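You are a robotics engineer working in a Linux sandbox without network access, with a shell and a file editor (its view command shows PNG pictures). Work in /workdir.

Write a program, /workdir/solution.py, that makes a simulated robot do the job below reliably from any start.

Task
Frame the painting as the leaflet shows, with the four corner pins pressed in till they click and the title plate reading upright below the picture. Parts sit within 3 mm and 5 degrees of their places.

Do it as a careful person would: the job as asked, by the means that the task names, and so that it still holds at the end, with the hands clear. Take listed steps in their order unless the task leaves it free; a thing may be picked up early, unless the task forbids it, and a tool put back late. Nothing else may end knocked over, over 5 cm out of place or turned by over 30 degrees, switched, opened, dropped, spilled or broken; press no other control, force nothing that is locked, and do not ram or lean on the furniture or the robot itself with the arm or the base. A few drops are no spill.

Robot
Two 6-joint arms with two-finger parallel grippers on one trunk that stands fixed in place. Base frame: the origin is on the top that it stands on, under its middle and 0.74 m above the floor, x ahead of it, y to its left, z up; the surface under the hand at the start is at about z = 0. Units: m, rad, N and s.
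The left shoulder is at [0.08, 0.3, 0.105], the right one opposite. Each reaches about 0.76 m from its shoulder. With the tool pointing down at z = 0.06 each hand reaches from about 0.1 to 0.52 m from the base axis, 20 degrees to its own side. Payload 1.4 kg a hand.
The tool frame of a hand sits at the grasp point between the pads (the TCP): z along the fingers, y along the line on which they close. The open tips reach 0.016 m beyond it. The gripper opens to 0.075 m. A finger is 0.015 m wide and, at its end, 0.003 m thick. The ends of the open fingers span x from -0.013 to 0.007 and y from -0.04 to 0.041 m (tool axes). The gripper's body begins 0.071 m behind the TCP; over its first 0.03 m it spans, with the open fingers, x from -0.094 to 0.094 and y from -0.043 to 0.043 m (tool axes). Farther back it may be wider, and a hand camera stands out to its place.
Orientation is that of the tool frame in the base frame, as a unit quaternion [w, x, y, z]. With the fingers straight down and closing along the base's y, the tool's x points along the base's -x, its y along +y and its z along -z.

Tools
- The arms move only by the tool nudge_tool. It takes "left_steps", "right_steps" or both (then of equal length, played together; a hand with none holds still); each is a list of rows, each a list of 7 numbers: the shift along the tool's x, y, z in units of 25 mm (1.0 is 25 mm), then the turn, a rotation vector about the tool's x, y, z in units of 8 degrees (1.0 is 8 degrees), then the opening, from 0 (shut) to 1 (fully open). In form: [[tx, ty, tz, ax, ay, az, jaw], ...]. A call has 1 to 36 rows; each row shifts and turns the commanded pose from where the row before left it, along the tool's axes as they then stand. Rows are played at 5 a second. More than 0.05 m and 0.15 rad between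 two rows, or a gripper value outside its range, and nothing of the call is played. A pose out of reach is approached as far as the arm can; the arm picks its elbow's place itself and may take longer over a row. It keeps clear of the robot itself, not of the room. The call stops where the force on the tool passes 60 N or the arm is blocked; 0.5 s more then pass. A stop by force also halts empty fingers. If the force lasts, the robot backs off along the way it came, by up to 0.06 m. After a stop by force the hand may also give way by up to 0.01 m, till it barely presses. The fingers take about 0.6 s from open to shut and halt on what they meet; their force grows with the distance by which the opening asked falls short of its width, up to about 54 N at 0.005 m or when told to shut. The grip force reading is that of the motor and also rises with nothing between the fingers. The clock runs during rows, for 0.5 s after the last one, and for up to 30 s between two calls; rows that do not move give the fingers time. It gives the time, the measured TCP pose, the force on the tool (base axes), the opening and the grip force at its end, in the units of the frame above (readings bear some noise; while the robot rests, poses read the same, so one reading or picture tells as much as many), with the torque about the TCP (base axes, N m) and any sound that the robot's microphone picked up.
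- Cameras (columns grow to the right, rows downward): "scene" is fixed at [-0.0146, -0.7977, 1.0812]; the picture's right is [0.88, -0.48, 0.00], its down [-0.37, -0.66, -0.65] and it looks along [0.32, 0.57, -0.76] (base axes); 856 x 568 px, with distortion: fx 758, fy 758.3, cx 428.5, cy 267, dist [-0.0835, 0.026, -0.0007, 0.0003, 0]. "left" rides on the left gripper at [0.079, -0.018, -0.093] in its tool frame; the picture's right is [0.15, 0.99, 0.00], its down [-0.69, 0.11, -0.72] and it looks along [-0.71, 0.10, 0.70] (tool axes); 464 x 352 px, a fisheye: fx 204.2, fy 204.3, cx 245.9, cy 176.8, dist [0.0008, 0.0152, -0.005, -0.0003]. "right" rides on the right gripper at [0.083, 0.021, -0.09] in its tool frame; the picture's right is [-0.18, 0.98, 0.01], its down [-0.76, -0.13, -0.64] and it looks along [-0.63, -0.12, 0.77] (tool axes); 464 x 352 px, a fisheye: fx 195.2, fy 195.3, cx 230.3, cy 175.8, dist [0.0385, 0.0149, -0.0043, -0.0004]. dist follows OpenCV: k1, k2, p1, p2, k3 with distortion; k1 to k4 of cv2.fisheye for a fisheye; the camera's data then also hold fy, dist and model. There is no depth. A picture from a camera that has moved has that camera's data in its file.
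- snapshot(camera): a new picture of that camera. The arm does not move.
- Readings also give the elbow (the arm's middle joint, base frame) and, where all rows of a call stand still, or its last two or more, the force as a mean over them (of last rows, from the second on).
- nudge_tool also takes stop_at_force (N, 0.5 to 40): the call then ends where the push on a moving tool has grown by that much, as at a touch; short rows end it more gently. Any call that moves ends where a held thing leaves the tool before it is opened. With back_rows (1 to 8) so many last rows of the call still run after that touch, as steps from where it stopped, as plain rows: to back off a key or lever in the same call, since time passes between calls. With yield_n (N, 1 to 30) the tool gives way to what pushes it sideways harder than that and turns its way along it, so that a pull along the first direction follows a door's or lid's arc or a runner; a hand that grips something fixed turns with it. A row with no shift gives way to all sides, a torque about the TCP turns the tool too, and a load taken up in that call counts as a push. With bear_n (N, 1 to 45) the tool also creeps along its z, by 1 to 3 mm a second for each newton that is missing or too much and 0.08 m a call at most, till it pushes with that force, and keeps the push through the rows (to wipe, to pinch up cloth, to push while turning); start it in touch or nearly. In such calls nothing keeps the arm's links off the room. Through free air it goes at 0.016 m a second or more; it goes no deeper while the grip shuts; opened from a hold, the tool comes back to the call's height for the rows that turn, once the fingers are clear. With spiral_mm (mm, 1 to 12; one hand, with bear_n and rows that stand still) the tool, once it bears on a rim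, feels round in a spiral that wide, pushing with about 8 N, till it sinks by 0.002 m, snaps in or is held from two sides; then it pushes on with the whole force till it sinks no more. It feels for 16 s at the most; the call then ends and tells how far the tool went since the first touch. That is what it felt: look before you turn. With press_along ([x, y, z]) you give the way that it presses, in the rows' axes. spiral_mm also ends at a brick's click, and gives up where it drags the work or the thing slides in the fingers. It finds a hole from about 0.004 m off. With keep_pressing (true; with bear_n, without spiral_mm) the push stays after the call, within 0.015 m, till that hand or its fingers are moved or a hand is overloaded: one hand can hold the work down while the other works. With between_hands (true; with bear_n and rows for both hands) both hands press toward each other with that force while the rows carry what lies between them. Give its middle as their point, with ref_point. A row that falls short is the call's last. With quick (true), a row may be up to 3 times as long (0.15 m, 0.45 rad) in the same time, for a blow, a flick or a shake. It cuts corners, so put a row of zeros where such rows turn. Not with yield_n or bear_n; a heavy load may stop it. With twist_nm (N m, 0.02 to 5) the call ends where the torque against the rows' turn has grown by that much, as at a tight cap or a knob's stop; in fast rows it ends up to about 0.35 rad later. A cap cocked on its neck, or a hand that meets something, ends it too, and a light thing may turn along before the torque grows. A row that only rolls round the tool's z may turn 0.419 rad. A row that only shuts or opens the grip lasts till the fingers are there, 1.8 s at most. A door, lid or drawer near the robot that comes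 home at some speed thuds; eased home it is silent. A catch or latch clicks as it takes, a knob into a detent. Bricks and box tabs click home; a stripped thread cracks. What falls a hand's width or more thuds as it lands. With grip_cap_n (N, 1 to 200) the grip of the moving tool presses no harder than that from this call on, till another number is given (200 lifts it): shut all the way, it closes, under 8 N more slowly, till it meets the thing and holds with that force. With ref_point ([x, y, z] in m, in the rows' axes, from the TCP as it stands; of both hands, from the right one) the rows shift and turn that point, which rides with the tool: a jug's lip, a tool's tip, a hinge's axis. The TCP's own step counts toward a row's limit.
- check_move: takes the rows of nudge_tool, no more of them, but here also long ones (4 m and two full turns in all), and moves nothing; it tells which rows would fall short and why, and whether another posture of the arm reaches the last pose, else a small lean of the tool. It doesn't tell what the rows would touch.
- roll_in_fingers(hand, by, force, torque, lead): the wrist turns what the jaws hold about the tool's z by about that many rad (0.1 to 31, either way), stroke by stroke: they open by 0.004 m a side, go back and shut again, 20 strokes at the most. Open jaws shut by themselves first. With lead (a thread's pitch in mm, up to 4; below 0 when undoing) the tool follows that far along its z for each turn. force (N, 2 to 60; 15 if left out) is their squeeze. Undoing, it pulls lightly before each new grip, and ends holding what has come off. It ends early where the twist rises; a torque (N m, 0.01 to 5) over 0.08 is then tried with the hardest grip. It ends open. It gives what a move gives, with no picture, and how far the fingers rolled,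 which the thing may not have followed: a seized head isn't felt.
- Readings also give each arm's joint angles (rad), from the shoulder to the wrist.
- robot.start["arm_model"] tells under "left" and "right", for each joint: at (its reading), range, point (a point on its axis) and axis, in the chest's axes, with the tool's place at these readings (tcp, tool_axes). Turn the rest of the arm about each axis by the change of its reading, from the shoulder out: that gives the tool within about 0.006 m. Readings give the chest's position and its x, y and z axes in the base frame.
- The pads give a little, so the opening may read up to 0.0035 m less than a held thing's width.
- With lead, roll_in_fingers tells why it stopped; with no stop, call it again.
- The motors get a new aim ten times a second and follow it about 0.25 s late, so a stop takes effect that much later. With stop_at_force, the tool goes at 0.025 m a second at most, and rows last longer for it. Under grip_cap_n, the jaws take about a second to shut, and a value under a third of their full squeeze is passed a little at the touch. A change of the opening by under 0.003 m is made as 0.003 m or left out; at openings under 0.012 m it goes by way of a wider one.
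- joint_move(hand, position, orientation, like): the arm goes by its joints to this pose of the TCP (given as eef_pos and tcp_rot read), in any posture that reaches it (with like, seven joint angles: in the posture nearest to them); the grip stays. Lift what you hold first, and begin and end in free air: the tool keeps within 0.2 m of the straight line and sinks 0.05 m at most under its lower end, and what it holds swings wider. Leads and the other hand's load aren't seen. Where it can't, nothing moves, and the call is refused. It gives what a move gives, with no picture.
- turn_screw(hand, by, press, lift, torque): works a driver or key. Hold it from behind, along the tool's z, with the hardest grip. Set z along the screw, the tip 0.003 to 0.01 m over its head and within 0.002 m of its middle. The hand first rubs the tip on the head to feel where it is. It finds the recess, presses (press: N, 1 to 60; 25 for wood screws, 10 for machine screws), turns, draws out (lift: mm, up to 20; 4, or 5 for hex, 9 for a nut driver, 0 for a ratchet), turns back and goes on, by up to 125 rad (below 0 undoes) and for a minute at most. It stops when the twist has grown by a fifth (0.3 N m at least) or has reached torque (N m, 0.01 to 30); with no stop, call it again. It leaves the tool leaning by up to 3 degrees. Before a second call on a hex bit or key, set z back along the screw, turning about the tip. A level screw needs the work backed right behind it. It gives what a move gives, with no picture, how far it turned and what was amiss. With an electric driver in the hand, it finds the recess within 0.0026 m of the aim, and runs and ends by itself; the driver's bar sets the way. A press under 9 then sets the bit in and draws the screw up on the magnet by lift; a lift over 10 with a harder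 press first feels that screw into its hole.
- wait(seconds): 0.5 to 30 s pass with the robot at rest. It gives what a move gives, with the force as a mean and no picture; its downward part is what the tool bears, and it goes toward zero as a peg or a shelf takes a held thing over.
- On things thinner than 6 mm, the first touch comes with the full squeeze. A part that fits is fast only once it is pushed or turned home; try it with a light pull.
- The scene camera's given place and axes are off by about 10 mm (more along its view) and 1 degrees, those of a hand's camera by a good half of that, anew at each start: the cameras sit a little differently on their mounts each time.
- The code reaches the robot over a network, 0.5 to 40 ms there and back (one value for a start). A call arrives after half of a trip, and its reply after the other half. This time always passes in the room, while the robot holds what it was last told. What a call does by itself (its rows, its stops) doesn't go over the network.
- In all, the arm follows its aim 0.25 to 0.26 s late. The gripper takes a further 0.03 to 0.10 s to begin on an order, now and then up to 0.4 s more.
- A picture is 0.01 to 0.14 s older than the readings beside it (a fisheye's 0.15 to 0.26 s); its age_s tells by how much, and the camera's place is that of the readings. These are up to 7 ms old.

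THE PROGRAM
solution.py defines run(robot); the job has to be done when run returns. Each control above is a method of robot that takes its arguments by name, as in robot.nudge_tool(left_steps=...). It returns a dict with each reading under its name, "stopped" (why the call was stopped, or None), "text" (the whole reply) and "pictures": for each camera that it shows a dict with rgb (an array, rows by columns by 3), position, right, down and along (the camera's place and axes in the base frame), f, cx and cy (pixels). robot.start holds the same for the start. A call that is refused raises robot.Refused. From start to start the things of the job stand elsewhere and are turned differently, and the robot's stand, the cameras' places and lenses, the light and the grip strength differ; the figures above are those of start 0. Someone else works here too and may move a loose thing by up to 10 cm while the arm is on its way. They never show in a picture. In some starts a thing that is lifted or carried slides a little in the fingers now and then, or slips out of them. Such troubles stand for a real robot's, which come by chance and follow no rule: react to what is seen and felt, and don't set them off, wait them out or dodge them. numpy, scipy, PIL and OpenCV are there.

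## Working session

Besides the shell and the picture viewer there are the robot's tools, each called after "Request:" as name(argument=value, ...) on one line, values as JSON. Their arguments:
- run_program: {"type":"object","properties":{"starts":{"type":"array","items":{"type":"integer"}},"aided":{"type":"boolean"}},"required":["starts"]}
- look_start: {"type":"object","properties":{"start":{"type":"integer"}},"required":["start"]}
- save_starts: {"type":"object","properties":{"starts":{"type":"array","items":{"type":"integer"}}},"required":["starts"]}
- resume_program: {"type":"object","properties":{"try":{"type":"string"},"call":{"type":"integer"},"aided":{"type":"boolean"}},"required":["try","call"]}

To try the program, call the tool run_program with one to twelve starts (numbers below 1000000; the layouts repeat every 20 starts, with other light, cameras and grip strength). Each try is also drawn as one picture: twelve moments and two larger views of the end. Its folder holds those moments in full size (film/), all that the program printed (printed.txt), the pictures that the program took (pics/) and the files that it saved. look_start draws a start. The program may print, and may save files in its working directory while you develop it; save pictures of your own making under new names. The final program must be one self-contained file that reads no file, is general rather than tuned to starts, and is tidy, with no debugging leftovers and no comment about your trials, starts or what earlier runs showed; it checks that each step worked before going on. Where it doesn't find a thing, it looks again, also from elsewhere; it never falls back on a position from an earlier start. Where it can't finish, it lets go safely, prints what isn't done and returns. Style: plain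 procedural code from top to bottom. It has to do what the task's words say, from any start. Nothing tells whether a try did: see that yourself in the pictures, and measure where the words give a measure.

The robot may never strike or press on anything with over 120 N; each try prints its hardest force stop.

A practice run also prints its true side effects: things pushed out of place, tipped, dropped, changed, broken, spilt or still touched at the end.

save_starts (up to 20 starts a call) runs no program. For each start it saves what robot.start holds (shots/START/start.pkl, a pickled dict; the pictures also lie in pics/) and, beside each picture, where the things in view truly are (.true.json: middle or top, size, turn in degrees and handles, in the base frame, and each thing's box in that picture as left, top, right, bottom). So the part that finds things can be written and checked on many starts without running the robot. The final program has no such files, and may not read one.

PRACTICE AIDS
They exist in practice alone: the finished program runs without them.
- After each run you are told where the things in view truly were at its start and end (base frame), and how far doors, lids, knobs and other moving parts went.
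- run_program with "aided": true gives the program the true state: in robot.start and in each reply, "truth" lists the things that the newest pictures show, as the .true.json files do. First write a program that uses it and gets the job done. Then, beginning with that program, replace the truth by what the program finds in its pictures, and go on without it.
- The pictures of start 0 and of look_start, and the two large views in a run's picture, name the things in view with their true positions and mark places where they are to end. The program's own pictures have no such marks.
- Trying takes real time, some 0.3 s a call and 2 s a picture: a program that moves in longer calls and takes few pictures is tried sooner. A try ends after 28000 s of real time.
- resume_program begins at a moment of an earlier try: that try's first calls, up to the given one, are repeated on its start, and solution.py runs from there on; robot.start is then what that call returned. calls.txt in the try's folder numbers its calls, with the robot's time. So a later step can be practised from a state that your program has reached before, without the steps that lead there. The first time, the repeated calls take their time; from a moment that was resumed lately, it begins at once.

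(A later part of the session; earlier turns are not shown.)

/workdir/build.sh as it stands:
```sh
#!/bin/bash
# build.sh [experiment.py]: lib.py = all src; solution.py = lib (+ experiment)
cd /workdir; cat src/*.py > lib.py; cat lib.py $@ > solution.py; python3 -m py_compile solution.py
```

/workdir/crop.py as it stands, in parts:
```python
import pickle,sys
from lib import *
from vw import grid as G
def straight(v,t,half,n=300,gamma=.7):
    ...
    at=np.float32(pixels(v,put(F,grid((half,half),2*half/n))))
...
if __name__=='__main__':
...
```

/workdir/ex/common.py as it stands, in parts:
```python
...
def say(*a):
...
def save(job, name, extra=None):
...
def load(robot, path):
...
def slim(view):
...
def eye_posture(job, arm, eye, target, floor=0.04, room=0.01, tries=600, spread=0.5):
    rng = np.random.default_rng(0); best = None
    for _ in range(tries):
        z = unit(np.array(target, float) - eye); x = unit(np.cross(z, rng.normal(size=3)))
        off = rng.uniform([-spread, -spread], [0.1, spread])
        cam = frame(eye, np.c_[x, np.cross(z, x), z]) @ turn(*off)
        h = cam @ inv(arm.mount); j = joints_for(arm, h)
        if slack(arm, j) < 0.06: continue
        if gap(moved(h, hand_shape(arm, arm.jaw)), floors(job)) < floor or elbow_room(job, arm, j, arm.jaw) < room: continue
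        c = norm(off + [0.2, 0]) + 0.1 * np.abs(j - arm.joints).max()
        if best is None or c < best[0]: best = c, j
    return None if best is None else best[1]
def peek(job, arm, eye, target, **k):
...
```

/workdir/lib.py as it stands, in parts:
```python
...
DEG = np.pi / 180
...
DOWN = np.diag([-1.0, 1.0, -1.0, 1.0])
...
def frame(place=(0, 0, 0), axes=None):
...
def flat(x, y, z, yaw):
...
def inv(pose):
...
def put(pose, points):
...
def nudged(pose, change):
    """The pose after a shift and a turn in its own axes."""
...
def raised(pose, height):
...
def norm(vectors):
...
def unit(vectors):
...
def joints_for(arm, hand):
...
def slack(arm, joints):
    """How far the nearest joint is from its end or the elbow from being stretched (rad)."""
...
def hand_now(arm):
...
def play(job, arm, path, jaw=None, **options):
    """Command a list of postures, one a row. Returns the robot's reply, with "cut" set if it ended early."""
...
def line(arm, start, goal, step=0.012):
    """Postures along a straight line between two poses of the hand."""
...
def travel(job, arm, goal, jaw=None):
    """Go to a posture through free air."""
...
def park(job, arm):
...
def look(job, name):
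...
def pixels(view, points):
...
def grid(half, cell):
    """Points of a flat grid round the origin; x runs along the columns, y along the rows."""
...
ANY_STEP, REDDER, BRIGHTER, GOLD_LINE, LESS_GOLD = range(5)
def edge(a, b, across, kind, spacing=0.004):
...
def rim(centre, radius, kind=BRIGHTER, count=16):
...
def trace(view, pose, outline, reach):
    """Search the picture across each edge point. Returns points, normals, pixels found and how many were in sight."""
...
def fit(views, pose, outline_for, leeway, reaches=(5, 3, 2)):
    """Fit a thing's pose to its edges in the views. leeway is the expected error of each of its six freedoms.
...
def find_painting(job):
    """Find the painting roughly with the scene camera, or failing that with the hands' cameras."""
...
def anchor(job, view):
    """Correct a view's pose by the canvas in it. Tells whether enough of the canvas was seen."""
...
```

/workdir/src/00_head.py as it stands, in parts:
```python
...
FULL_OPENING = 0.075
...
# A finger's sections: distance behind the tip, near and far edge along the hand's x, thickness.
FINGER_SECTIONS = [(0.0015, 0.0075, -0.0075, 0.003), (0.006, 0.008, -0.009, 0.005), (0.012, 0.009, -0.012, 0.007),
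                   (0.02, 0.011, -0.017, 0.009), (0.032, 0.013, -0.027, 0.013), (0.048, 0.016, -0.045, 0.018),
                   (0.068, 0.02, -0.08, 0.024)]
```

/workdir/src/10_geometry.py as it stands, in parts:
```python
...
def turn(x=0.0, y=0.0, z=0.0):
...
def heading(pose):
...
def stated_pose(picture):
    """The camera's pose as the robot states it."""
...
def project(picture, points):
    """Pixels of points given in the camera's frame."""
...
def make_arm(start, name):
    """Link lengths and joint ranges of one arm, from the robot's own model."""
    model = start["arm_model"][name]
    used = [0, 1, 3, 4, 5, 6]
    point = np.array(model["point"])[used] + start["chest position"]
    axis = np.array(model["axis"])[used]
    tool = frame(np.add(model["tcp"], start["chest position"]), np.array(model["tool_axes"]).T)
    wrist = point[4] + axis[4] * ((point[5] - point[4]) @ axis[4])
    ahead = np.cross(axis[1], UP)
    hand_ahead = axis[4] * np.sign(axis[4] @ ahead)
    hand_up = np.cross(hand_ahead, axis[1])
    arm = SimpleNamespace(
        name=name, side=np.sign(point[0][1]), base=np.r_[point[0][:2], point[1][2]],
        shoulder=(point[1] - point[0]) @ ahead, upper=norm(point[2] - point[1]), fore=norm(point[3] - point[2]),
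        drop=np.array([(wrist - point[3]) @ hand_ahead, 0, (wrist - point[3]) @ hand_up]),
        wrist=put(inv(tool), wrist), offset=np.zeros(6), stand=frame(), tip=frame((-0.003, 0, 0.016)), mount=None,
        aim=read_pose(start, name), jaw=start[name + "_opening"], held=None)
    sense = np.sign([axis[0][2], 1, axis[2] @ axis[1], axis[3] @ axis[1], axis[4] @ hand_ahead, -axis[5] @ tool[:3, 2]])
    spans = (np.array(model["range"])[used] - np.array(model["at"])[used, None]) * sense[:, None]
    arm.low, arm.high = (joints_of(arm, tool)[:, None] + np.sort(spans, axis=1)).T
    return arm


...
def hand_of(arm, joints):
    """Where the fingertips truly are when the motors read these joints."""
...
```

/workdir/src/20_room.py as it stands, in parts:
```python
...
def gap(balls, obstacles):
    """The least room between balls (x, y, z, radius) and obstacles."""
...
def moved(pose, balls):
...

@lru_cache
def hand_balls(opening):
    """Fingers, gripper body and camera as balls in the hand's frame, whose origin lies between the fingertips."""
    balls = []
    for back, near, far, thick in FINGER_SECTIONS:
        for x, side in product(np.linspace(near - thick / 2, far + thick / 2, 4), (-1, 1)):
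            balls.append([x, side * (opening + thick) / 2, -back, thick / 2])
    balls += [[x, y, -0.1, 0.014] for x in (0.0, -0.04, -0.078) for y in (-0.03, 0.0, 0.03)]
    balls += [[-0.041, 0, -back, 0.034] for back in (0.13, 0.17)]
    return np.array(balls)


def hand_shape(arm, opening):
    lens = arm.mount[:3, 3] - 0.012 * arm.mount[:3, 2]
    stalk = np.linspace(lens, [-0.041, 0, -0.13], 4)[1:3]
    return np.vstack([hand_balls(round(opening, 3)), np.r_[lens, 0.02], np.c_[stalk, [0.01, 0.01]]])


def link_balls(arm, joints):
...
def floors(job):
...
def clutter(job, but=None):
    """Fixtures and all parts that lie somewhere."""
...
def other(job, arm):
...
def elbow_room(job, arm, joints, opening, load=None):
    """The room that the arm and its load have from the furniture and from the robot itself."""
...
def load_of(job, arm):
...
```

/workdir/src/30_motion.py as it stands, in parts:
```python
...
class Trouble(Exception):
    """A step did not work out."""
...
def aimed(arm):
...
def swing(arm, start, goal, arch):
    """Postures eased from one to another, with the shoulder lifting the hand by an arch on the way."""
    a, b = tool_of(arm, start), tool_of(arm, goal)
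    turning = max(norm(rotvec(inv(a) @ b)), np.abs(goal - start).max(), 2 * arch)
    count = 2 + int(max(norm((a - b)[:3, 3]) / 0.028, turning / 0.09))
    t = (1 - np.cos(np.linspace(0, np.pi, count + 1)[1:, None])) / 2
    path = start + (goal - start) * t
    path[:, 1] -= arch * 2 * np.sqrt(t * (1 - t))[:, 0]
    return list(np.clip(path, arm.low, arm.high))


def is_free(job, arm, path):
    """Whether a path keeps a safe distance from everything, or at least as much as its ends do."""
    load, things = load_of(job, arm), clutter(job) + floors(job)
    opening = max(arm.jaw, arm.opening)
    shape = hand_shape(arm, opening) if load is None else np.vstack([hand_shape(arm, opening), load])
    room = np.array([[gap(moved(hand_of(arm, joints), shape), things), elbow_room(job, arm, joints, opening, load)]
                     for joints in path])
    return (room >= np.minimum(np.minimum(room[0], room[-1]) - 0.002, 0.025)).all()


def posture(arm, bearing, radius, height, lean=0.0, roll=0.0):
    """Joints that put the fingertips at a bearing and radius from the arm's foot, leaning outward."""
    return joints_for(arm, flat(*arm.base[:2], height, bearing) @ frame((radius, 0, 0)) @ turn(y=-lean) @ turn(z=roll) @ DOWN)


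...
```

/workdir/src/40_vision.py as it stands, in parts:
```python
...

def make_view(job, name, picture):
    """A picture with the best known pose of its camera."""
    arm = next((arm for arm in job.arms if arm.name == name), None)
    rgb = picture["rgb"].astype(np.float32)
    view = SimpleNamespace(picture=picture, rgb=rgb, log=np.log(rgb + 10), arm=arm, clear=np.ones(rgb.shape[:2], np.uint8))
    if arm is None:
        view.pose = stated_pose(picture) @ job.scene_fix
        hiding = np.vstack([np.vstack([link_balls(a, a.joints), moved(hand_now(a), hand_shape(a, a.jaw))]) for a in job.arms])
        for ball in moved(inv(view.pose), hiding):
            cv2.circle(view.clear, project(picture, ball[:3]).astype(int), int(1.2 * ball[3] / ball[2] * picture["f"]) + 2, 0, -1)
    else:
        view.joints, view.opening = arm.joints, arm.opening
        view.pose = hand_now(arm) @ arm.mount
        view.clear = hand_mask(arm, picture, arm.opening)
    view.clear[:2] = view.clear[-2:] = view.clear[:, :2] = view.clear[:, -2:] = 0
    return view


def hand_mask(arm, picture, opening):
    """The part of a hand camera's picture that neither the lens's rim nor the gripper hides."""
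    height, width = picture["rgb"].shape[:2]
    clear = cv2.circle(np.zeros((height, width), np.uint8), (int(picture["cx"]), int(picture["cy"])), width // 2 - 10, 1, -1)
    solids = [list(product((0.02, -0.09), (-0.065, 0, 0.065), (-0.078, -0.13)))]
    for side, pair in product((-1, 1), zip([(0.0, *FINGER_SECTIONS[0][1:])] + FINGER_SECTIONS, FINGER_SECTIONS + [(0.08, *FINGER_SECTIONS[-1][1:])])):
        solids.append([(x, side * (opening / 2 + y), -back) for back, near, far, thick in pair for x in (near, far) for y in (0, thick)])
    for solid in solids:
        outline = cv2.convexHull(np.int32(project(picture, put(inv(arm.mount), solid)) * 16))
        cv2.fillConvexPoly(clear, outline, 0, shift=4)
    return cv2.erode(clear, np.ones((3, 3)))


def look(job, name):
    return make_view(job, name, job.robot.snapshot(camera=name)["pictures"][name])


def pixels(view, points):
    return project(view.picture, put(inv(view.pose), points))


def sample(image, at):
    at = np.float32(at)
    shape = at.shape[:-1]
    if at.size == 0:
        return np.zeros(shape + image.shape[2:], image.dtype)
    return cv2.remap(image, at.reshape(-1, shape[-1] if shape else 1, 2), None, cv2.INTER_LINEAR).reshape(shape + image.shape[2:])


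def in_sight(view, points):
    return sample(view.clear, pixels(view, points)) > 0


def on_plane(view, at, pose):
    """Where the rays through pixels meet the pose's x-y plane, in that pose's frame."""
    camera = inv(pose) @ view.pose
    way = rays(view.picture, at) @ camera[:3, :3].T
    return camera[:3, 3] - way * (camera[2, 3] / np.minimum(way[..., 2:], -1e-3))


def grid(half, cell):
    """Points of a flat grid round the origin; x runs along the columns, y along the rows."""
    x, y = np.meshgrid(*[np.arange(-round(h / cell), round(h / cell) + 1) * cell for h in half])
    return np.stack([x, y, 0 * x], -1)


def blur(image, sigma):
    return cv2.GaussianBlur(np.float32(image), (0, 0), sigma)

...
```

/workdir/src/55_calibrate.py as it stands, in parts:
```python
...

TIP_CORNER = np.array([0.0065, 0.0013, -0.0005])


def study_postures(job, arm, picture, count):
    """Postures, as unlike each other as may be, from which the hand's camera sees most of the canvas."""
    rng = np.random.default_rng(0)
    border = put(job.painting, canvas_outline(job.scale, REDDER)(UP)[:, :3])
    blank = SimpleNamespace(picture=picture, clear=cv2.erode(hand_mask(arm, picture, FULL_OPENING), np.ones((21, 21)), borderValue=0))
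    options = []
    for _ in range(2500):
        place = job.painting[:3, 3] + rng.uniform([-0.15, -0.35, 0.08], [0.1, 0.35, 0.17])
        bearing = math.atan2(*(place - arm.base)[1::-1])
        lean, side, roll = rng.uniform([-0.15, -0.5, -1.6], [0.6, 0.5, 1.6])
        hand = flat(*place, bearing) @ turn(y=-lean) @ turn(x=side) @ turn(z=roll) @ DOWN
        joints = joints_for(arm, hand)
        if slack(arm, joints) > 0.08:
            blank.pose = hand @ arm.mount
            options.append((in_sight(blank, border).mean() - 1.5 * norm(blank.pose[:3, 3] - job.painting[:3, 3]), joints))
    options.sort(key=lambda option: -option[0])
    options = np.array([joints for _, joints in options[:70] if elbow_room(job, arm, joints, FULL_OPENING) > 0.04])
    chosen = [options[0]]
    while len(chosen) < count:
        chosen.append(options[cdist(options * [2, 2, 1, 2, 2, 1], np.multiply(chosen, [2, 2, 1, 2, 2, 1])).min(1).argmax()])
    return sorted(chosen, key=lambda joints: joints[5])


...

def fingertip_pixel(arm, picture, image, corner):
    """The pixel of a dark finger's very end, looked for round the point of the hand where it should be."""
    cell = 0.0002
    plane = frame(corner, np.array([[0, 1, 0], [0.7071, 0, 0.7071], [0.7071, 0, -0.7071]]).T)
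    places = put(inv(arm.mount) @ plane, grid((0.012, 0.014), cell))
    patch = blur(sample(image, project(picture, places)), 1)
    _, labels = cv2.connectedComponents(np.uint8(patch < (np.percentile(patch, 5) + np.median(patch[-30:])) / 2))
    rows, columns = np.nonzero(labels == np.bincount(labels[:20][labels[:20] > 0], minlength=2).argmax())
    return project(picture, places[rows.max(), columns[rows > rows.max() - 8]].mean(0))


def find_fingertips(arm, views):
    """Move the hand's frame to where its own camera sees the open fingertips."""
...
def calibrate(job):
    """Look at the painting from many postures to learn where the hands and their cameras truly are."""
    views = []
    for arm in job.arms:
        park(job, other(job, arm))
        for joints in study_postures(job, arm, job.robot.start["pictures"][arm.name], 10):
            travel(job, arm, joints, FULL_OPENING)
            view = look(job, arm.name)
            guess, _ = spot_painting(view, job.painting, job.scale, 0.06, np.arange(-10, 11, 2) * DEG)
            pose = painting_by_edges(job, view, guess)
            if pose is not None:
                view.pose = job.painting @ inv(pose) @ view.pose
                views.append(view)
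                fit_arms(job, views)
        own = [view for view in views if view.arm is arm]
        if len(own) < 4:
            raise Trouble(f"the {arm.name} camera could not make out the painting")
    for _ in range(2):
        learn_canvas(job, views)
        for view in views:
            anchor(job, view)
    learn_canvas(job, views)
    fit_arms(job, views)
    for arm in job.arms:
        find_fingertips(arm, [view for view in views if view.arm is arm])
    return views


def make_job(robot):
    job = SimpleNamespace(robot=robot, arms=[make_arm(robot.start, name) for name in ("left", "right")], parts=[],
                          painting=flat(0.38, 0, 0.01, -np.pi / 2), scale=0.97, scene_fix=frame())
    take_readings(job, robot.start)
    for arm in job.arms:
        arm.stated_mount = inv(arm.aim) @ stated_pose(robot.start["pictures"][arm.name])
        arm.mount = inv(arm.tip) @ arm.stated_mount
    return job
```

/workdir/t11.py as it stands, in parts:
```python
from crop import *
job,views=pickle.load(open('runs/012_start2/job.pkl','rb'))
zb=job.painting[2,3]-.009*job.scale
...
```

View /workdir/v/a.png

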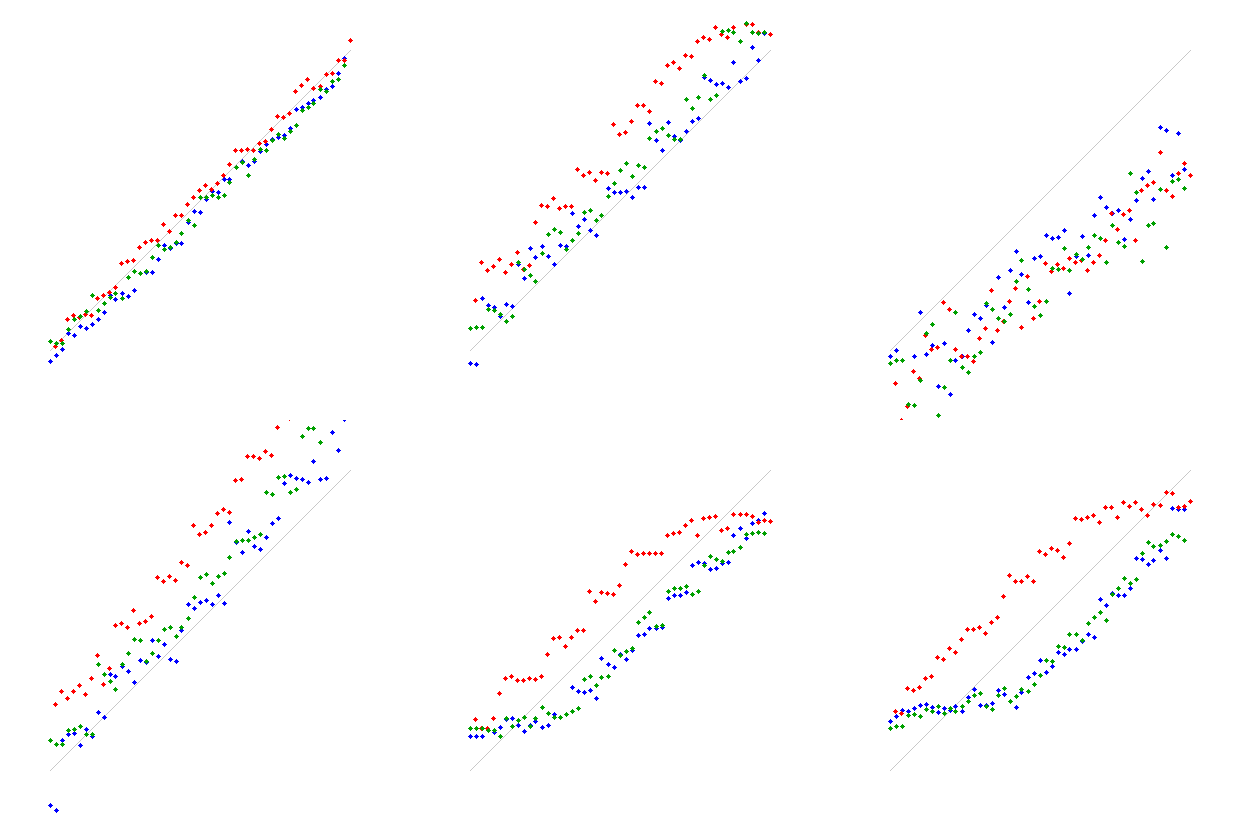

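```bash
cd /workdir && cat > t13.py <<'EOF'
from crop import *
from scipy.optimize import least_squares
np.set_printoptions(precision=2,suppress=True,linewidth=200)
job,views=pickle.load(open('runs/012_start2/job.pkl','rb'))
for v in views: v.rgb=np.float32(v.picture['rgb'])
s=job.scale;zb=job.painting[2,3]-.009*s
def hidden(eye,pts,boxes):
    out=np.zeros(len(pts),bool);d=eye-pts
    for lo,hi in boxes:
        a,b=(lo+2e-4-pts)/d,(hi-2e-4-pts)/d
        out|=np.minimum(np.maximum(a,b).min(1),1)>np.maximum(np.minimum(a,b).max(1),0)
    return out
def model(kind,d):
    over,nw,dep,gy,gx,hr,px,pr,w,h=d/1000;c=.102 if kind=='short' else .132;L=c+over;w=w/2
    prof=[(-L,0),(L,0),(L,h),(c+nw,h),(c+nw,h-dep),(c-nw,h-dep),(c-nw,h),(-c+nw,h),(-c+nw,h-dep),(-c-nw,h-dep),(-c-nw,h),(-L,h)]
    boxes=[((-L,-w,0),(L,w,h-dep)),((-c+nw,-w,0),(c-nw,w,h)),((c+nw,-w,0),(L,w,h)),((-L,-w,0),(-c-nw,w,h))]
    if kind=='short': prof=[(x,h-z) for x,z in prof[::-1]];boxes[0]=((-L,-w,dep),(L,w,h))
    prof=np.array([(x,0,z) for x,z in prof])*s;w*=s;Y=np.array([0,1.,0])
    N=[np.cross(unit(b-a),-Y) for a,b in zip(prof,np.roll(prof,-1,0))]
    E=[]
    for i in range(len(prof)):
        a,b=prof[i],prof[(i+1)%len(prof)]
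        E+=[(a+k*w*Y,b+k*w*Y,N[i],k*Y) for k in(-1,1)]+[(a-w*Y,a+w*Y,N[i-1],N[i])]
    def f(eye):
        rows=[]
        for a,b,n,m in E:
            vn,vm=(eye-a)@n>0,(eye-a)@m>0
            sp=norm(b-a)/(40.5 if norm(b-a)>.1 else 8.5 if norm(b-a)>.012 else 3.5)
            if vn or vm: rows.append(edge(a,b,-m if vn else -n,ANY_STEP,sp))
        for k in(-1,1):
            rows.append(edge(np.array([-c+.022,k*gy,h])*s,np.array([c-.022,k*gy,h])*s,Y,GOLD_LINE))
            rows.append(rim(np.array([k*c,0,h if kind=='short' else h-dep])*s,hr*s))
            if kind=='drilled': rows.append(rim(np.array([k*px,0,h])*s,pr*s))
        rows=np.vstack(rows)
        return rows if f.all else rows[~hidden(eye,rows[:,:3],np.array(boxes)*s)]
    f.all=False
    return f
d0=np.array([28,12.6,9,8.5,18,3.5,24,2.8,24,18.])
obs=[(9,'drilled',flat(.4235,.276,zb,174*DEG)),(9,'long',flat(.4145,.228,zb,170*DEG)),(10,'drilled',flat(.4235,.276,zb,174*DEG)),(11,'drilled',flat(.4235,.276,zb,174*DEG)),(10,'long',flat(.4145,.228,zb,170*DEG)),(11,'long',flat(.4145,.228,zb,170*DEG)),(6,'drilled',flat(.4235,.276,zb,174*DEG)),(4,'short',flat(.2345,-.174,zb,-9*DEG)),(5,'short',flat(.2345,-.174,zb,-9*DEG))]
lee=np.r_[[.003]*3,[1*DEG]*3]
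for it in range(3):
    P=[];TR=[]
    for i,k,p in obs:
        p,sh=fit([views[i]],p,model(k,d0),lee,(4,3,2,1.5,1.5));P.append(p)
        eye=put(inv(p),views[i].pose[:3,3]);m=model(k,d0);pts,n,fd,_=trace(views[i],p,m(eye),1.5);m.all=True
        TR.append((cdist(pts,m(eye)[:,:3]).argmin(1),n,fd,eye));print(round(sh,2),end=' ')
    def res(x):
        o=[]
        for j,((i,k,_),p,(idx,n,fd,eye)) in enumerate(zip(obs,P,TR)):
            m=model(k,d0+x[:10]);m.all=True;y=x[10+6*j:16+6*j]
            o.append(((pixels(views[i],put(nudged(p,y*lee),m(eye)[idx,:3]))-fd)*n).sum(1)/.3)
        return np.r_[np.concatenate(o),x*.5]
    r=least_squares(res,np.zeros(10+6*len(obs)),loss='cauchy',max_nfev=4);d0=d0+r.x[:10];print(d0)
    obs=[(i,k,p) for (i,k,_),p in zip(obs,P)]
ims=[]
for j in (0,1,6,7,8,2):
    i,k,p=obs[j];v=views[i];c=.102 if k=='short' else .132
    t=min([put(p,[q*c*s,0,.01]) for q in(-1,1)],key=lambda t:norm(t-v.pose[:3,3]));u=pixels(v,t);K=4
    im=cv2.warpAffine(v.picture['rgb'],np.array([[K,0,230-K*u[0]],[0,K,170-K*u[1]]]),(460,340),flags=cv2.INTER_CUBIC);im=np.uint8(255*(im/255)**.6)[...,::-1].copy()
    for q in pixels(v,put(p,model(k,d0)(put(inv(p),v.pose[:3,3]))[:,:3])): cv2.circle(im,np.int32(np.round((q-u)*K+[230,170])),1,(0,255,0),-1)
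    ims.append(im)
G(ims,3,'v/a.png',1)
EOF
python3 t13.py
```

```text
0.64 0.72 0.79 0.82 0.74 0.6 0.67 0.73 0.25 [27.85 12.6   9.21  8.63 18.    3.27 23.92  2.53 23.58 18.52]
0.69 0.68 0.79 0.84 0.81 0.62 0.69 0.78 0.3 [27.89 12.58  9.25  8.65 18.    3.3  23.96  2.52 23.43 18.54]
0.66 0.72 0.8 0.83 0.83 0.63 0.71 0.85 0.29 [27.83 12.57  9.27  8.65 18.    3.26 23.96  2.53 23.35 18.68]
```

View /workdir/v/a.png

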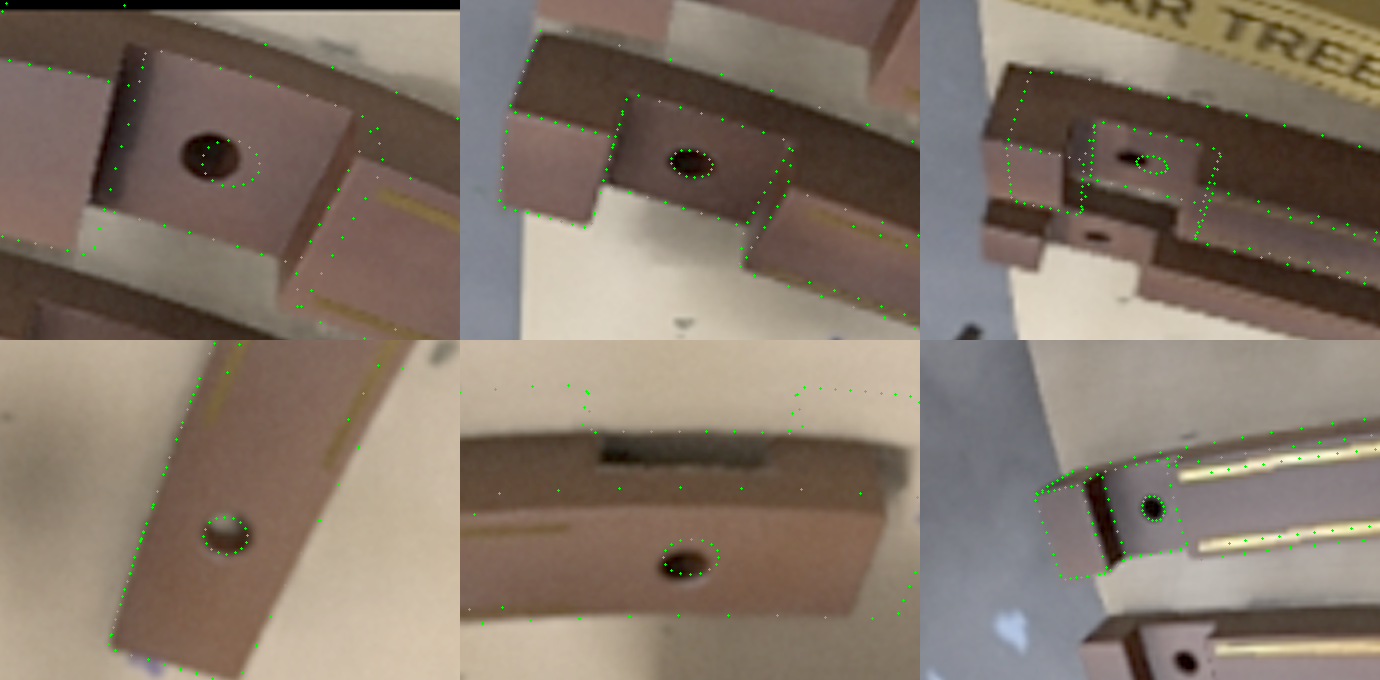

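```bash
cd /workdir && ls runs ex src
python3 -c "
import json
for s in (2,3,4,5):
  d=json.load(open(f'shots/{s}/pics/000_scene.true.json')); d=[v for v in d.values() if isinstance(v,list)][0]
  print([(t['size'],t.get('tilt'),t.get('foot_top_z')) for t in d if 'pin' in t['name']])" 2>&1 | cut -c1-300
```

```text
ex:
cal.py
close.py
common.py
fine.py
fing.py
stair.py

runs:
002_start8
003_start8
004_start2
004_start6
004_start8
005_start8
007_start8
008_start2
009_start2
009_start8
010_start8
011_start2
011_start6
011_start8
012_start2
013_start2

src:
00_head.py
10_geometry.py
20_room.py
30_motion.py
40_vision.py
50_painting.py
55_calibrate.py
[([0.016, 0.016, 0.033], 90, [0.003, 0.019]), ([0.016, 0.016, 0.033], 90, [0.003, 0.019]), ([0.016, 0.016, 0.033], 90, [0.003, 0.019]), ([0.016, 0.016, 0.033], 90, [0.003, 0.019])]
[([0.016, 0.016, 0.033], 90, [-0.001, 0.015]), ([0.016, 0.016, 0.033], 90, [-0.001, 0.015]), ([0.016, 0.016, 0.033], 90, [-0.004, 0.011]), ([0.016, 0.016, 0.033], 90, [-0.001, 0.015])]
[([0.016, 0.016, 0.034], 90, [0.001, 0.017]), ([0.016, 0.016, 0.034], 90, [-0.003, 0.013]), ([0.016, 0.016, 0.034], 90, [-0.004, 0.014]), ([0.016, 0.016, 0.034], 90, [0.001, 0.017])]
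[([0.016, 0.016, 0.035], 90, [-0.006, 0.011]), ([0.016, 0.016, 0.035], 90, [-0.011, 0.008]), ([0.016, 0.016, 0.035], 90, [-0.006, 0.011])]
```

```bash
cd /workdir && cat > ex/fing.py <<'EOF'

def main(robot):
    job, _ = load(robot, "/workdir/runs/011_start6/job.pkl")
    L, R = job.arms
    for arm in job.arms:
        arm.mount = inv(frame((0, 0, .016))) @ arm.tip @ arm.mount; arm.tip = frame((0, 0, .016))
    views = []
    p = np.array([0.36, 0.06, 0.09])
    for yaw, jaw, eyes in ((0, 0.0, [(0, -.13, .03), (0.0, -.19, .08)]), (90, 0.02, [(0, -.15, .01)]), (-90, 0.075, [(0, -.2, .04)])):
        h = flat(*p, yaw * DEG) @ DOWN
        if slack(L, joints_for(L, h)) < 0.03: h = flat(*p, -yaw * DEG) @ DOWN
        travel(job, L, joints_for(L, h), jaw)
        for e in eyes:
            v = peek(job, R, p + e, p + [0, 0, e[2]], room=0.0, tries=1500, spread=0.7, floor=0.02)
            if v: views.append(slim(v)); views[-1].hand = hand_now(L); views[-1].jaw = L.opening
        park(job, R)
    # touch the canvas
    h = flat(*put(job.painting, (-0.04, -0.03, 0.02)), -0.7) @ DOWN
    travel(job, L, joints_for(L, raised(h, 0.03)), 0.02)
    play(job, L, line(L, raised(h, 0.03), h))
    for k in range(1, 10):
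        play(job, L, [joints_for(L, raised(h, -0.003 * k))] * 3)
        v = look(job, "left"); anchor(job, v)
        say(k, (inv(job.painting) @ hand_now(L))[:3, 3] * 1000, (inv(job.painting) @ v.pose @ inv(L.mount))[:3, 3] * 1000, v.agree, L.force)
    play(job, L, [joints_for(L, raised(h, 0.03))])
    save(job, "job.pkl", views)
EOF
./build.sh ex/common.py ex/fing.py
cat > t14.py <<'EOF'
from crop import *
job,views=pickle.load(open(sys.argv[1]+'/job.pkl','rb'));L=job.arms[0];ims=[]
for v,half in zip(views,(.04,.11,.05,.11)):
    e=put(inv(v.hand),v.pose[:3,3]);side=abs(e[1])>abs(e[0]);n=600
    F=v.hand@frame((0,0,-half+.01),np.array([[1,0,0],[0,0,1],[0,-1,0]] if side else [[0,1,0],[0,0,1],[1,0,0]]).T)
    at=np.float32(pixels(v,put(F,grid((half,half),2*half/n))))
    im=np.uint8(255*(cv2.remap(v.picture['rgb'],at,None,cv2.INTER_CUBIC)/255.)**.55)[...,::-1].copy()
    for a in np.arange(-.11,.111,.01):
        for b in np.arange(0,-.2,-.01): cv2.circle(im,(int(n/2+a*n/2/half),int(n+(b-.01)*n/2/half)),1,(0,0,255) if abs(a)>.001 and b<0 else (0,255,0),-1)
    ims.append(im);print(e,v.jaw)
print(L.mount[:3,3]);G(ims,2,'v/a.png',1)
EOF
```

```text
(no output)
```

Request:
resume_program(try="011_start6", call=44)

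```text
start 6: the program ran to its end; ended at 138 s after 29 calls; force stops 0; side effects: none; picture: runs/014_start6/film.png
truly, at the start (base frame, m): drilled frame rail middle [0.353, 0.298, 0.004], turned 5.0 degrees; long frame rail middle [0.376, 0.23, 0.004], turned -168.0 degrees; short frame rail middle [0.309, -0.257, 0.004], turned 1.0 degrees; short frame rail middle [0.276, -0.416, 0.004], turned -113.0 degrees; title plate middle [0.297, 0.347, 0.004], turned 167.0 degrees; corner pin middle [0.572, -0.485, 0.0], turned -83.0 degrees; corner pin middle [0.633, -0.388, 0.0], turned 170.0 degrees; corner pin middle [0.444, -0.306, 0.004], turned -18.0 degrees; corner pin middle [0.382, -0.318, 0.003], turned 18.0 degrees; mounted painting middle [0.394, -0.005, 0.002], turned -84.0 degrees; framing board middle [0.394, -0.005, 0.008], turned -84.0 degrees; framing leaflet middle [0.657, 0.023, 0.119], turned -84.0 degrees
truly, at the end (base frame, m): drilled frame rail middle [0.353, 0.298, 0.004], turned 5.0 degrees; long frame rail middle [0.376, 0.23, 0.004], turned -168.0 degrees; short frame rail middle [0.309, -0.257, 0.004], turned 1.0 degrees; short frame rail middle [0.276, -0.416, 0.004], turned -113.0 degrees; title plate middle [0.297, 0.347, 0.004], turned 167.0 degrees; corner pin middle [0.572, -0.485, 0.0], turned -83.0 degrees; corner pin middle [0.633, -0.388, 0.0], turned 170.0 degrees; corner pin middle [0.444, -0.306, 0.004], turned -18.0 degrees; corner pin middle [0.382, -0.318, 0.003], turned 18.0 degrees; mounted painting middle [0.394, -0.005, 0.002], turned -84.0 degrees; framing board middle [0.394, -0.005, 0.008], turned -84.0 degrees; framing leaflet middle [0.657, 0.023, 0.119], turned -84.0 degrees
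```

```bash
cd /workdir && R=$(ls -d runs/* | tail -1); cat $R/out.txt; python3 t14.py $R
```

```text
the right arm has no free way
the right arm has no free way
the right arm was held up
1 [-42.6064 -28.724   19.4725] [-40.8105 -28.2273  20.8644] 240 [-0.31 -0.18  1.46]
2 [-42.2934 -29.4982  15.9712] [-40.9593 -28.4467  17.7223] 231 [-0.02  0.61  1.41]
3 [-42.2787 -29.0004  13.5712] [-40.6726 -28.1867  14.6451] 237 [-0.41  0.12  1.97]
4 [-41.8646 -29.5125   9.7344] [-40.7934 -28.3191  10.7782] 230 [-1.53  1.09  1.59]
5 [-41.5116 -28.9189   7.4664] [-40.1685 -27.7574   8.8733] 221 [-0.41  0.4   1.68]
6 [-41.3731 -29.1532   4.7532] [-40.0546 -27.672    6.0513] 228 [-0.37  0.5   1.6 ]
7 [-41.1528 -28.6788   2.4517] [-39.8486 -27.4873   3.5074] 222 [-0.38  0.3   1.79]
8 [-41.5154 -29.1894   1.2342] [-40.1962 -27.8161   2.8445] 218 [ 4.65 -3.34  9.63]
9 [-41.5505 -29.7725   0.4703] [-40.1612 -27.8023   2.841 ] 222 [ 4.61 -3.31 14.3 ]
[-0.00045699 -0.19465643 -0.07860047] 0.0
[ 0.0841795  -0.01782213 -0.10778638]
```

View /workdir/v/a.png

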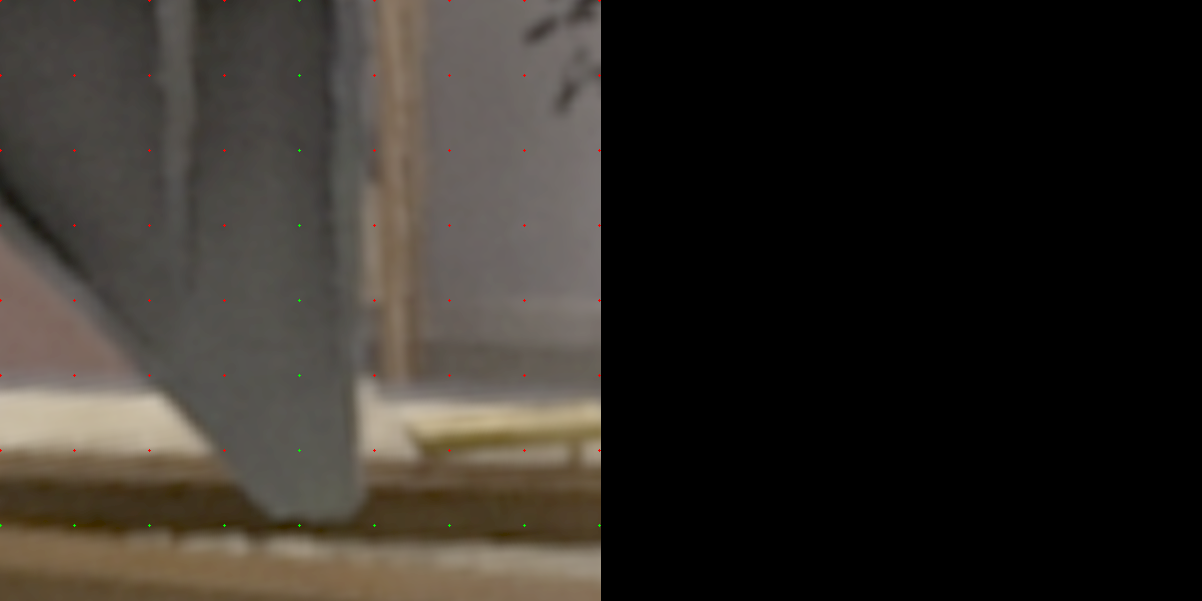

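```bash
cd /workdir && sed -i 's/zip(views,(.04,.11,.05,.11))/zip(views,(.125,))/; s/n=600/n=900/; s/G(ims,2/G(ims,1/' t14.py && python3 t14.py runs/014_start6
```

```text
[-0.00045699 -0.19465643 -0.07860047] 0.0
[ 0.0841795  -0.01782213 -0.10778638]
```

View /workdir/v/a.png

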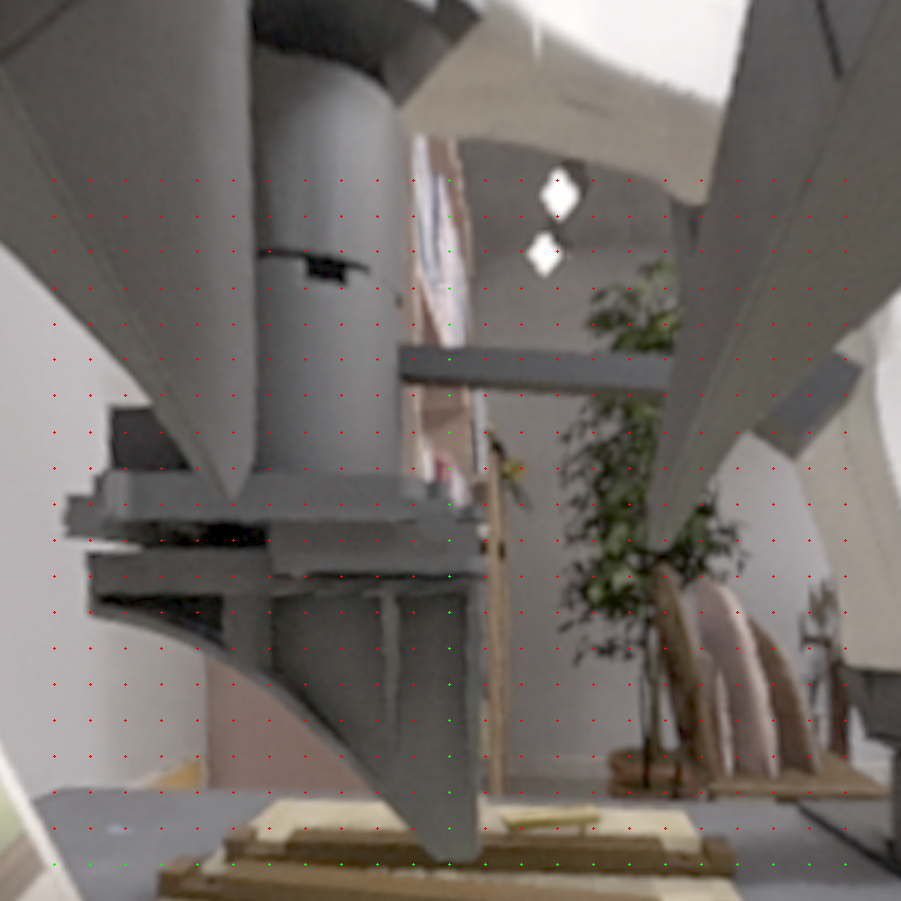

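```bash
cd /workdir && cat > ed.py <<'EOF'
import re
def sub(f,a,b):
    f='src/'+f; s=open(f).read(); assert s.count(a)==1,(f,a,s.count(a)); open(f,'w').write(s.replace(a,b))
def fun(f,name,new):
    """replace top-level function `name` (with decorators) by text (may be empty)"""
    f='src/'+f; s=open(f).read()
    m=re.search(r'^(@\w+\n)?def '+name+r'\(.*?(?=^\S|\Z)',s,re.S|re.M); assert m,(f,name)
    end=m.end(); tail='\n\n' if end<len(s) else ''
    open(f,'w').write(s[:m.start()]+(new.strip('\n')+'\n'+tail if new else '')+s[end:])
EOF
python3 - <<'EOF'
from ed import *
s=open('src/00_head.py').read()
s=s[:s.index('FINGER_SECTIONS =')]+'''FINGER_SECTIONS = [(0.0, 0.005, -0.005, 0.003), (0.003, 0.007, -0.008, 0.003), (0.008, 0.007, -0.012, 0.005),
                   (0.014, 0.007, -0.017, 0.006), (0.022, 0.007, -0.023, 0.008), (0.034, 0.007, -0.033, 0.012),
                   (0.05, 0.007, -0.05, 0.019), (0.07, 0.007, -0.085, 0.025), (0.085, 0.007, -0.093, 0.025)]
'''
open('src/00_head.py','w').write(s)
sub('10_geometry.py','tip=frame((-0.003, 0, 0.016)), mount=None,','tip=frame((0, 0, 0.0155)), mount=None,')
fun('20_room.py','hand_balls','''
@lru_cache
def hand_balls(opening):
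    """Fingers and gripper body as balls in the hand's frame, whose origin lies between the fingertips."""
    balls = []
    for back, near, far, thick in FINGER_SECTIONS:
        for x, side in product(np.linspace(near - thick / 2, far + thick / 2, 4), (-1, 1)):
            balls.append([x, side * (opening + thick) / 2, -max(back, thick / 2, -1.1 * x), thick / 2])
    balls += [[x, y, -0.105, 0.014] for x in (-0.005, -0.043, -0.081) for y in (-0.03, 0.0, 0.03)]
    balls += [[-0.044, 0, -back, 0.032] for back in (0.13, 0.17)]
    return np.array(balls)
''')
fun('20_room.py','hand_shape','''
def hand_shape(arm, opening):
    camera = put(arm.mount, (0, 0, -0.016))
    stalk = np.linspace(camera, [-0.044, 0, -0.135], 5)[1:4]
    return np.vstack([hand_balls(round(opening, 3)), np.c_[stalk, [0.008] * 3], np.r_[camera, 0.017]])
''')
fun('30_motion.py','is_free','''
def is_free(job, arm, path):
    """Whether a path keeps a safe distance from everything; near its ends, as much as they do."""
    load, things = load_of(job, arm), clutter(job) + floors(job)
    opening = max(arm.jaw, arm.opening)
    shape = hand_shape(arm, opening) if load is None else np.vstack([hand_shape(arm, opening), load])

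    def room(joints):
        return np.array([gap(moved(hand_of(arm, joints), shape), things), elbow_room(job, arm, joints, opening, load)])

    ends = [(joints, room(joints) - 0.004) for joints in (path[0], path[-1])]
    return all((room(joints) >= np.min([[0.025] * 2] + [had + 0.03 * np.abs(joints - end).max() for end, had in ends], axis=0)).all()
               for joints in path[2::4] + path[::4] + path[1::2])
''')
fun('30_motion.py','travel','''
def find_way(job, arm, goal):
    """A path through free air to a posture, or None."""
    start = aimed(arm)
    for attempt in range(150):
        stops = [start, goal]
        for share in ([], [0.5], [0.0, 1.0])[(attempt > 3) + (attempt > 50)]:
            near = start + (goal - start) * share
            via = posture(arm, near[0], *job.dice.uniform([0.25, 0.1, 0.1], [0.42, 0.18, 0.4]), near[5])
            stops.insert(-1, np.clip(via + job.dice.normal(size=6) * [0.25, 0, 0, 0, 0.2, 0.6], arm.low + 0.05, arm.high - 0.05))
        path = [joints for a, b in zip(stops, stops[1:]) for joints in swing(arm, a, b, 0.1 * (attempt % 4))]
        if is_free(job, arm, [start] + path):
            return path + [goal]
    return None


def follow(job, arm, path, jaw=None):
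    if path is None:
        raise Trouble(f"the {arm.name} arm has no free way")
    reply = play(job, arm, path, jaw)
    if reply["cut"]:
        raise Trouble(f"the {arm.name} arm was held up: {reply['text'].splitlines()[-2:]}")


def travel(job, arm, goal, jaw=None):
    follow(job, arm, find_way(job, arm, goal), jaw)
''')
sub('30_motion.py','return list(np.clip(path, arm.low, arm.high))','return list(np.clip(path, arm.low + 0.02, arm.high - 0.02))')
fun('40_vision.py','make_view','''
def make_view(job, name, picture):
    """A picture with the best known pose of its camera, and the part of it that the robot leaves clear."""
    arm = next((arm for arm in job.arms if arm.name == name), None)
    rgb = picture["rgb"].astype(np.float32)
    view = SimpleNamespace(picture=picture, rgb=rgb, log=np.log(rgb + 10), arm=arm, pose=stated_pose(picture))
    if arm is None:
        view.clear = np.ones(rgb.shape[:2], np.uint8)
    else:
        view.joints, view.pose = arm.joints, hand_now(arm) @ arm.mount
        view.clear = hand_mask(arm, picture, arm.opening)
    for mate in job.arms:
        if mate is not arm:
            blot(view.clear, picture, inv(view.pose) @ hand_now(mate), hand_solids(mate.opening))
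            balls = np.vstack([link_balls(mate, mate.joints), moved(hand_now(mate), hand_shape(mate, 0)[-6:])])
            blot(view.clear, picture, inv(view.pose), [ball[:3] + ball[3] * np.array(list(product((-0.8, 0.8), repeat=3))) for ball in balls])
    view.clear[:2] = view.clear[-2:] = view.clear[:, :2] = view.clear[:, -2:] = 0
    return view


def hand_solids(opening):
    """The gripper as convex pieces, each given by its corners."""
    solids = [list(product((0.007, -0.093), (y, y + 0.025), (-0.083, -0.13))) for y in (-0.05, -0.025, 0, 0.025)]
    for side, pair in product((-1, 1), zip(FINGER_SECTIONS, FINGER_SECTIONS[1:])):
        solids.append([(x, side * (opening / 2 + y), -back) for back, near, far, thick in pair
                       for x in (near, far) for y in (0, thick)])
    return solids


def blot(clear, picture, pose, solids):
    for solid in solids:
        corners = put(pose, solid)
        if (unit(corners)[:, 2] > 0.3).any():
            hull = cv2.convexHull(np.int32(project(picture, corners) * 16))
            cv2.fillConvexPoly(clear, hull, 0, shift=4)
            cv2.polylines(clear, [hull], True, 0, 2, shift=4)
''')
fun('40_vision.py','hand_mask','''
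def hand_mask(arm, picture, opening):
    """The part of a hand camera's picture that neither the lens's rim nor the gripper hides."""
    height, width = picture["rgb"].shape[:2]
    clear = cv2.circle(np.zeros((height, width), np.uint8), (int(picture["cx"]), int(picture["cy"])), width // 2 - 10, 1, -1)
    blot(clear, picture, inv(arm.mount), hand_solids(opening))
    return clear
''')
fun('40_vision.py','look','''
def look(job, name):
    return make_view(job, name, job.robot.snapshot(camera=name)["pictures"][name])


def from_above(eye, target):
    return unit(eye - target)[2]


def go_and_look(job, arm, points, distance, liking=from_above, height=0.06):
    """Bring a hand's camera to where it sees the points well, the first one above all. Returns a view or None."""
    picture = job.robot.start["pictures"][arm.name]
    blank = SimpleNamespace(picture=picture, clear=cv2.erode(hand_mask(arm, picture, FULL_OPENING), np.ones((21, 21)), borderValue=0))
    bearing = math.atan2(*(points[0] - arm.base)[1::-1])
    options = []
    for lean, side, roll, x, y, away in job.dice.uniform([-0.5, -1, -2, -0.4, -0.5, 0.9], [0.9, 1, 2, 0.4, 0.1, 1.5], (1200, 6)):
        hand = flat(*points[0], bearing) @ turn(y=-lean) @ turn(x=side) @ turn(z=roll) @ DOWN
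        hand = hand @ frame(-put(arm.mount, unit(np.array([x, y, 1])) * distance * away))
        joints = joints_for(arm, hand)
        if slack(arm, joints) > 0.08:
            blank.pose = hand @ arm.mount
            cost = 0.4 * away + 0.03 * np.abs(joints - arm.joints).max()
            options.append((in_sight(blank, points).mean() + liking(blank.pose[:3, 3], points[0]) - cost, joints, hand))
    shape, things, ways = hand_shape(arm, FULL_OPENING), clutter(job), 0
    for _, joints, hand in sorted(options, key=lambda option: -option[0]):
        balls = moved(hand, shape)
        if gap(balls, floors(job)) > height and gap(balls, things) > 0.02 and elbow_room(job, arm, joints, FULL_OPENING) > 0.025:
            path, ways = find_way(job, arm, joints), ways + 1
            if path is not None:
                follow(job, arm, path, FULL_OPENING)
                return look(job, arm.name)
            if ways == 3:
                break
    return None
''')
fun('55_calibrate.py','fingertip_pixel','');fun('55_calibrate.py','find_fingertips','')
sub('55_calibrate.py','TIP_CORNER = np.array([0.0065, 0.0013, -0.0005])\n\n\n','')
sub('55_calibrate.py','''    for arm in job.arms:
        find_fingertips(arm, [view for view in views if view.arm is arm])
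''','')
sub('55_calibrate.py','scene_fix=frame()','dice=np.random.default_rng(0)')
sub('55_calibrate.py','''        arm.stated_mount = inv(arm.aim) @ stated_pose(robot.start["pictures"][arm.name])''','''        arm.lens = robot.start["pictures"][arm.name]
        arm.stated_mount = inv(arm.aim) @ stated_pose(arm.lens)''')
sub('55_calibrate.py','job.robot.start["pictures"][arm.name], 10','arm.lens, 10')
sub('40_vision.py','picture = job.robot.start["pictures"][arm.name]','picture = arm.lens')
EOF
cat > src/60_survey.py <<'EOF'


# ---------------------------------------------------------------- finding the parts

def look_round(job):
    """Views from above that cover all that the arms can reach."""
    views = []
    for arm in job.arms[::-1]:
        park(job, other(job, arm))
        for x, y in ((0.28, 0.12), (0.48, 0.2), (0.5, 0.42), (0.25, 0.42)):
            patch = np.vstack([np.zeros(3), grid((0.14, 0.14), 0.07).reshape(-1, 3)]) + (x, arm.side * y, 0.0)
            views.append(go_and_look(job, arm, patch, 0.26, height=0.09))
    return [view for view in views if view is not None]
EOF
cat > ex/cal.py <<'EOF'

def main(robot):
    t0 = time.time()
    job = make_job(robot)
    find_painting(job)
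    views = calibrate(job)
    t = [t for t in robot.start["truth"] if "paint" in t["name"]][0]
    say("err", (job.painting[:3, 3] - [*t["centre"][:2], t["foot_top_z"][1] - .0036]) * 1000, round(heading(job.painting) / DEG - t["yaw"], 1), [round(job.scale / t["size"][0] * .876, 3) for t in robot.start["truth"] if "board" in t["name"]], "n", len(views), "rms", np.sqrt((job.misfit ** 2).mean()).round(2), min(v.agree for v in views), round(time.time() - t0))
    sv = look_round(job)
    truth = robot.snapshot(camera="scene")["truth"]
    save(job, "job.pkl", ([slim(v) for v in views], [slim(v) for v in sv], robot.start["truth"], truth))
EOF
./build.sh ex/common.py ex/cal.py
```

```text
(no output)
```

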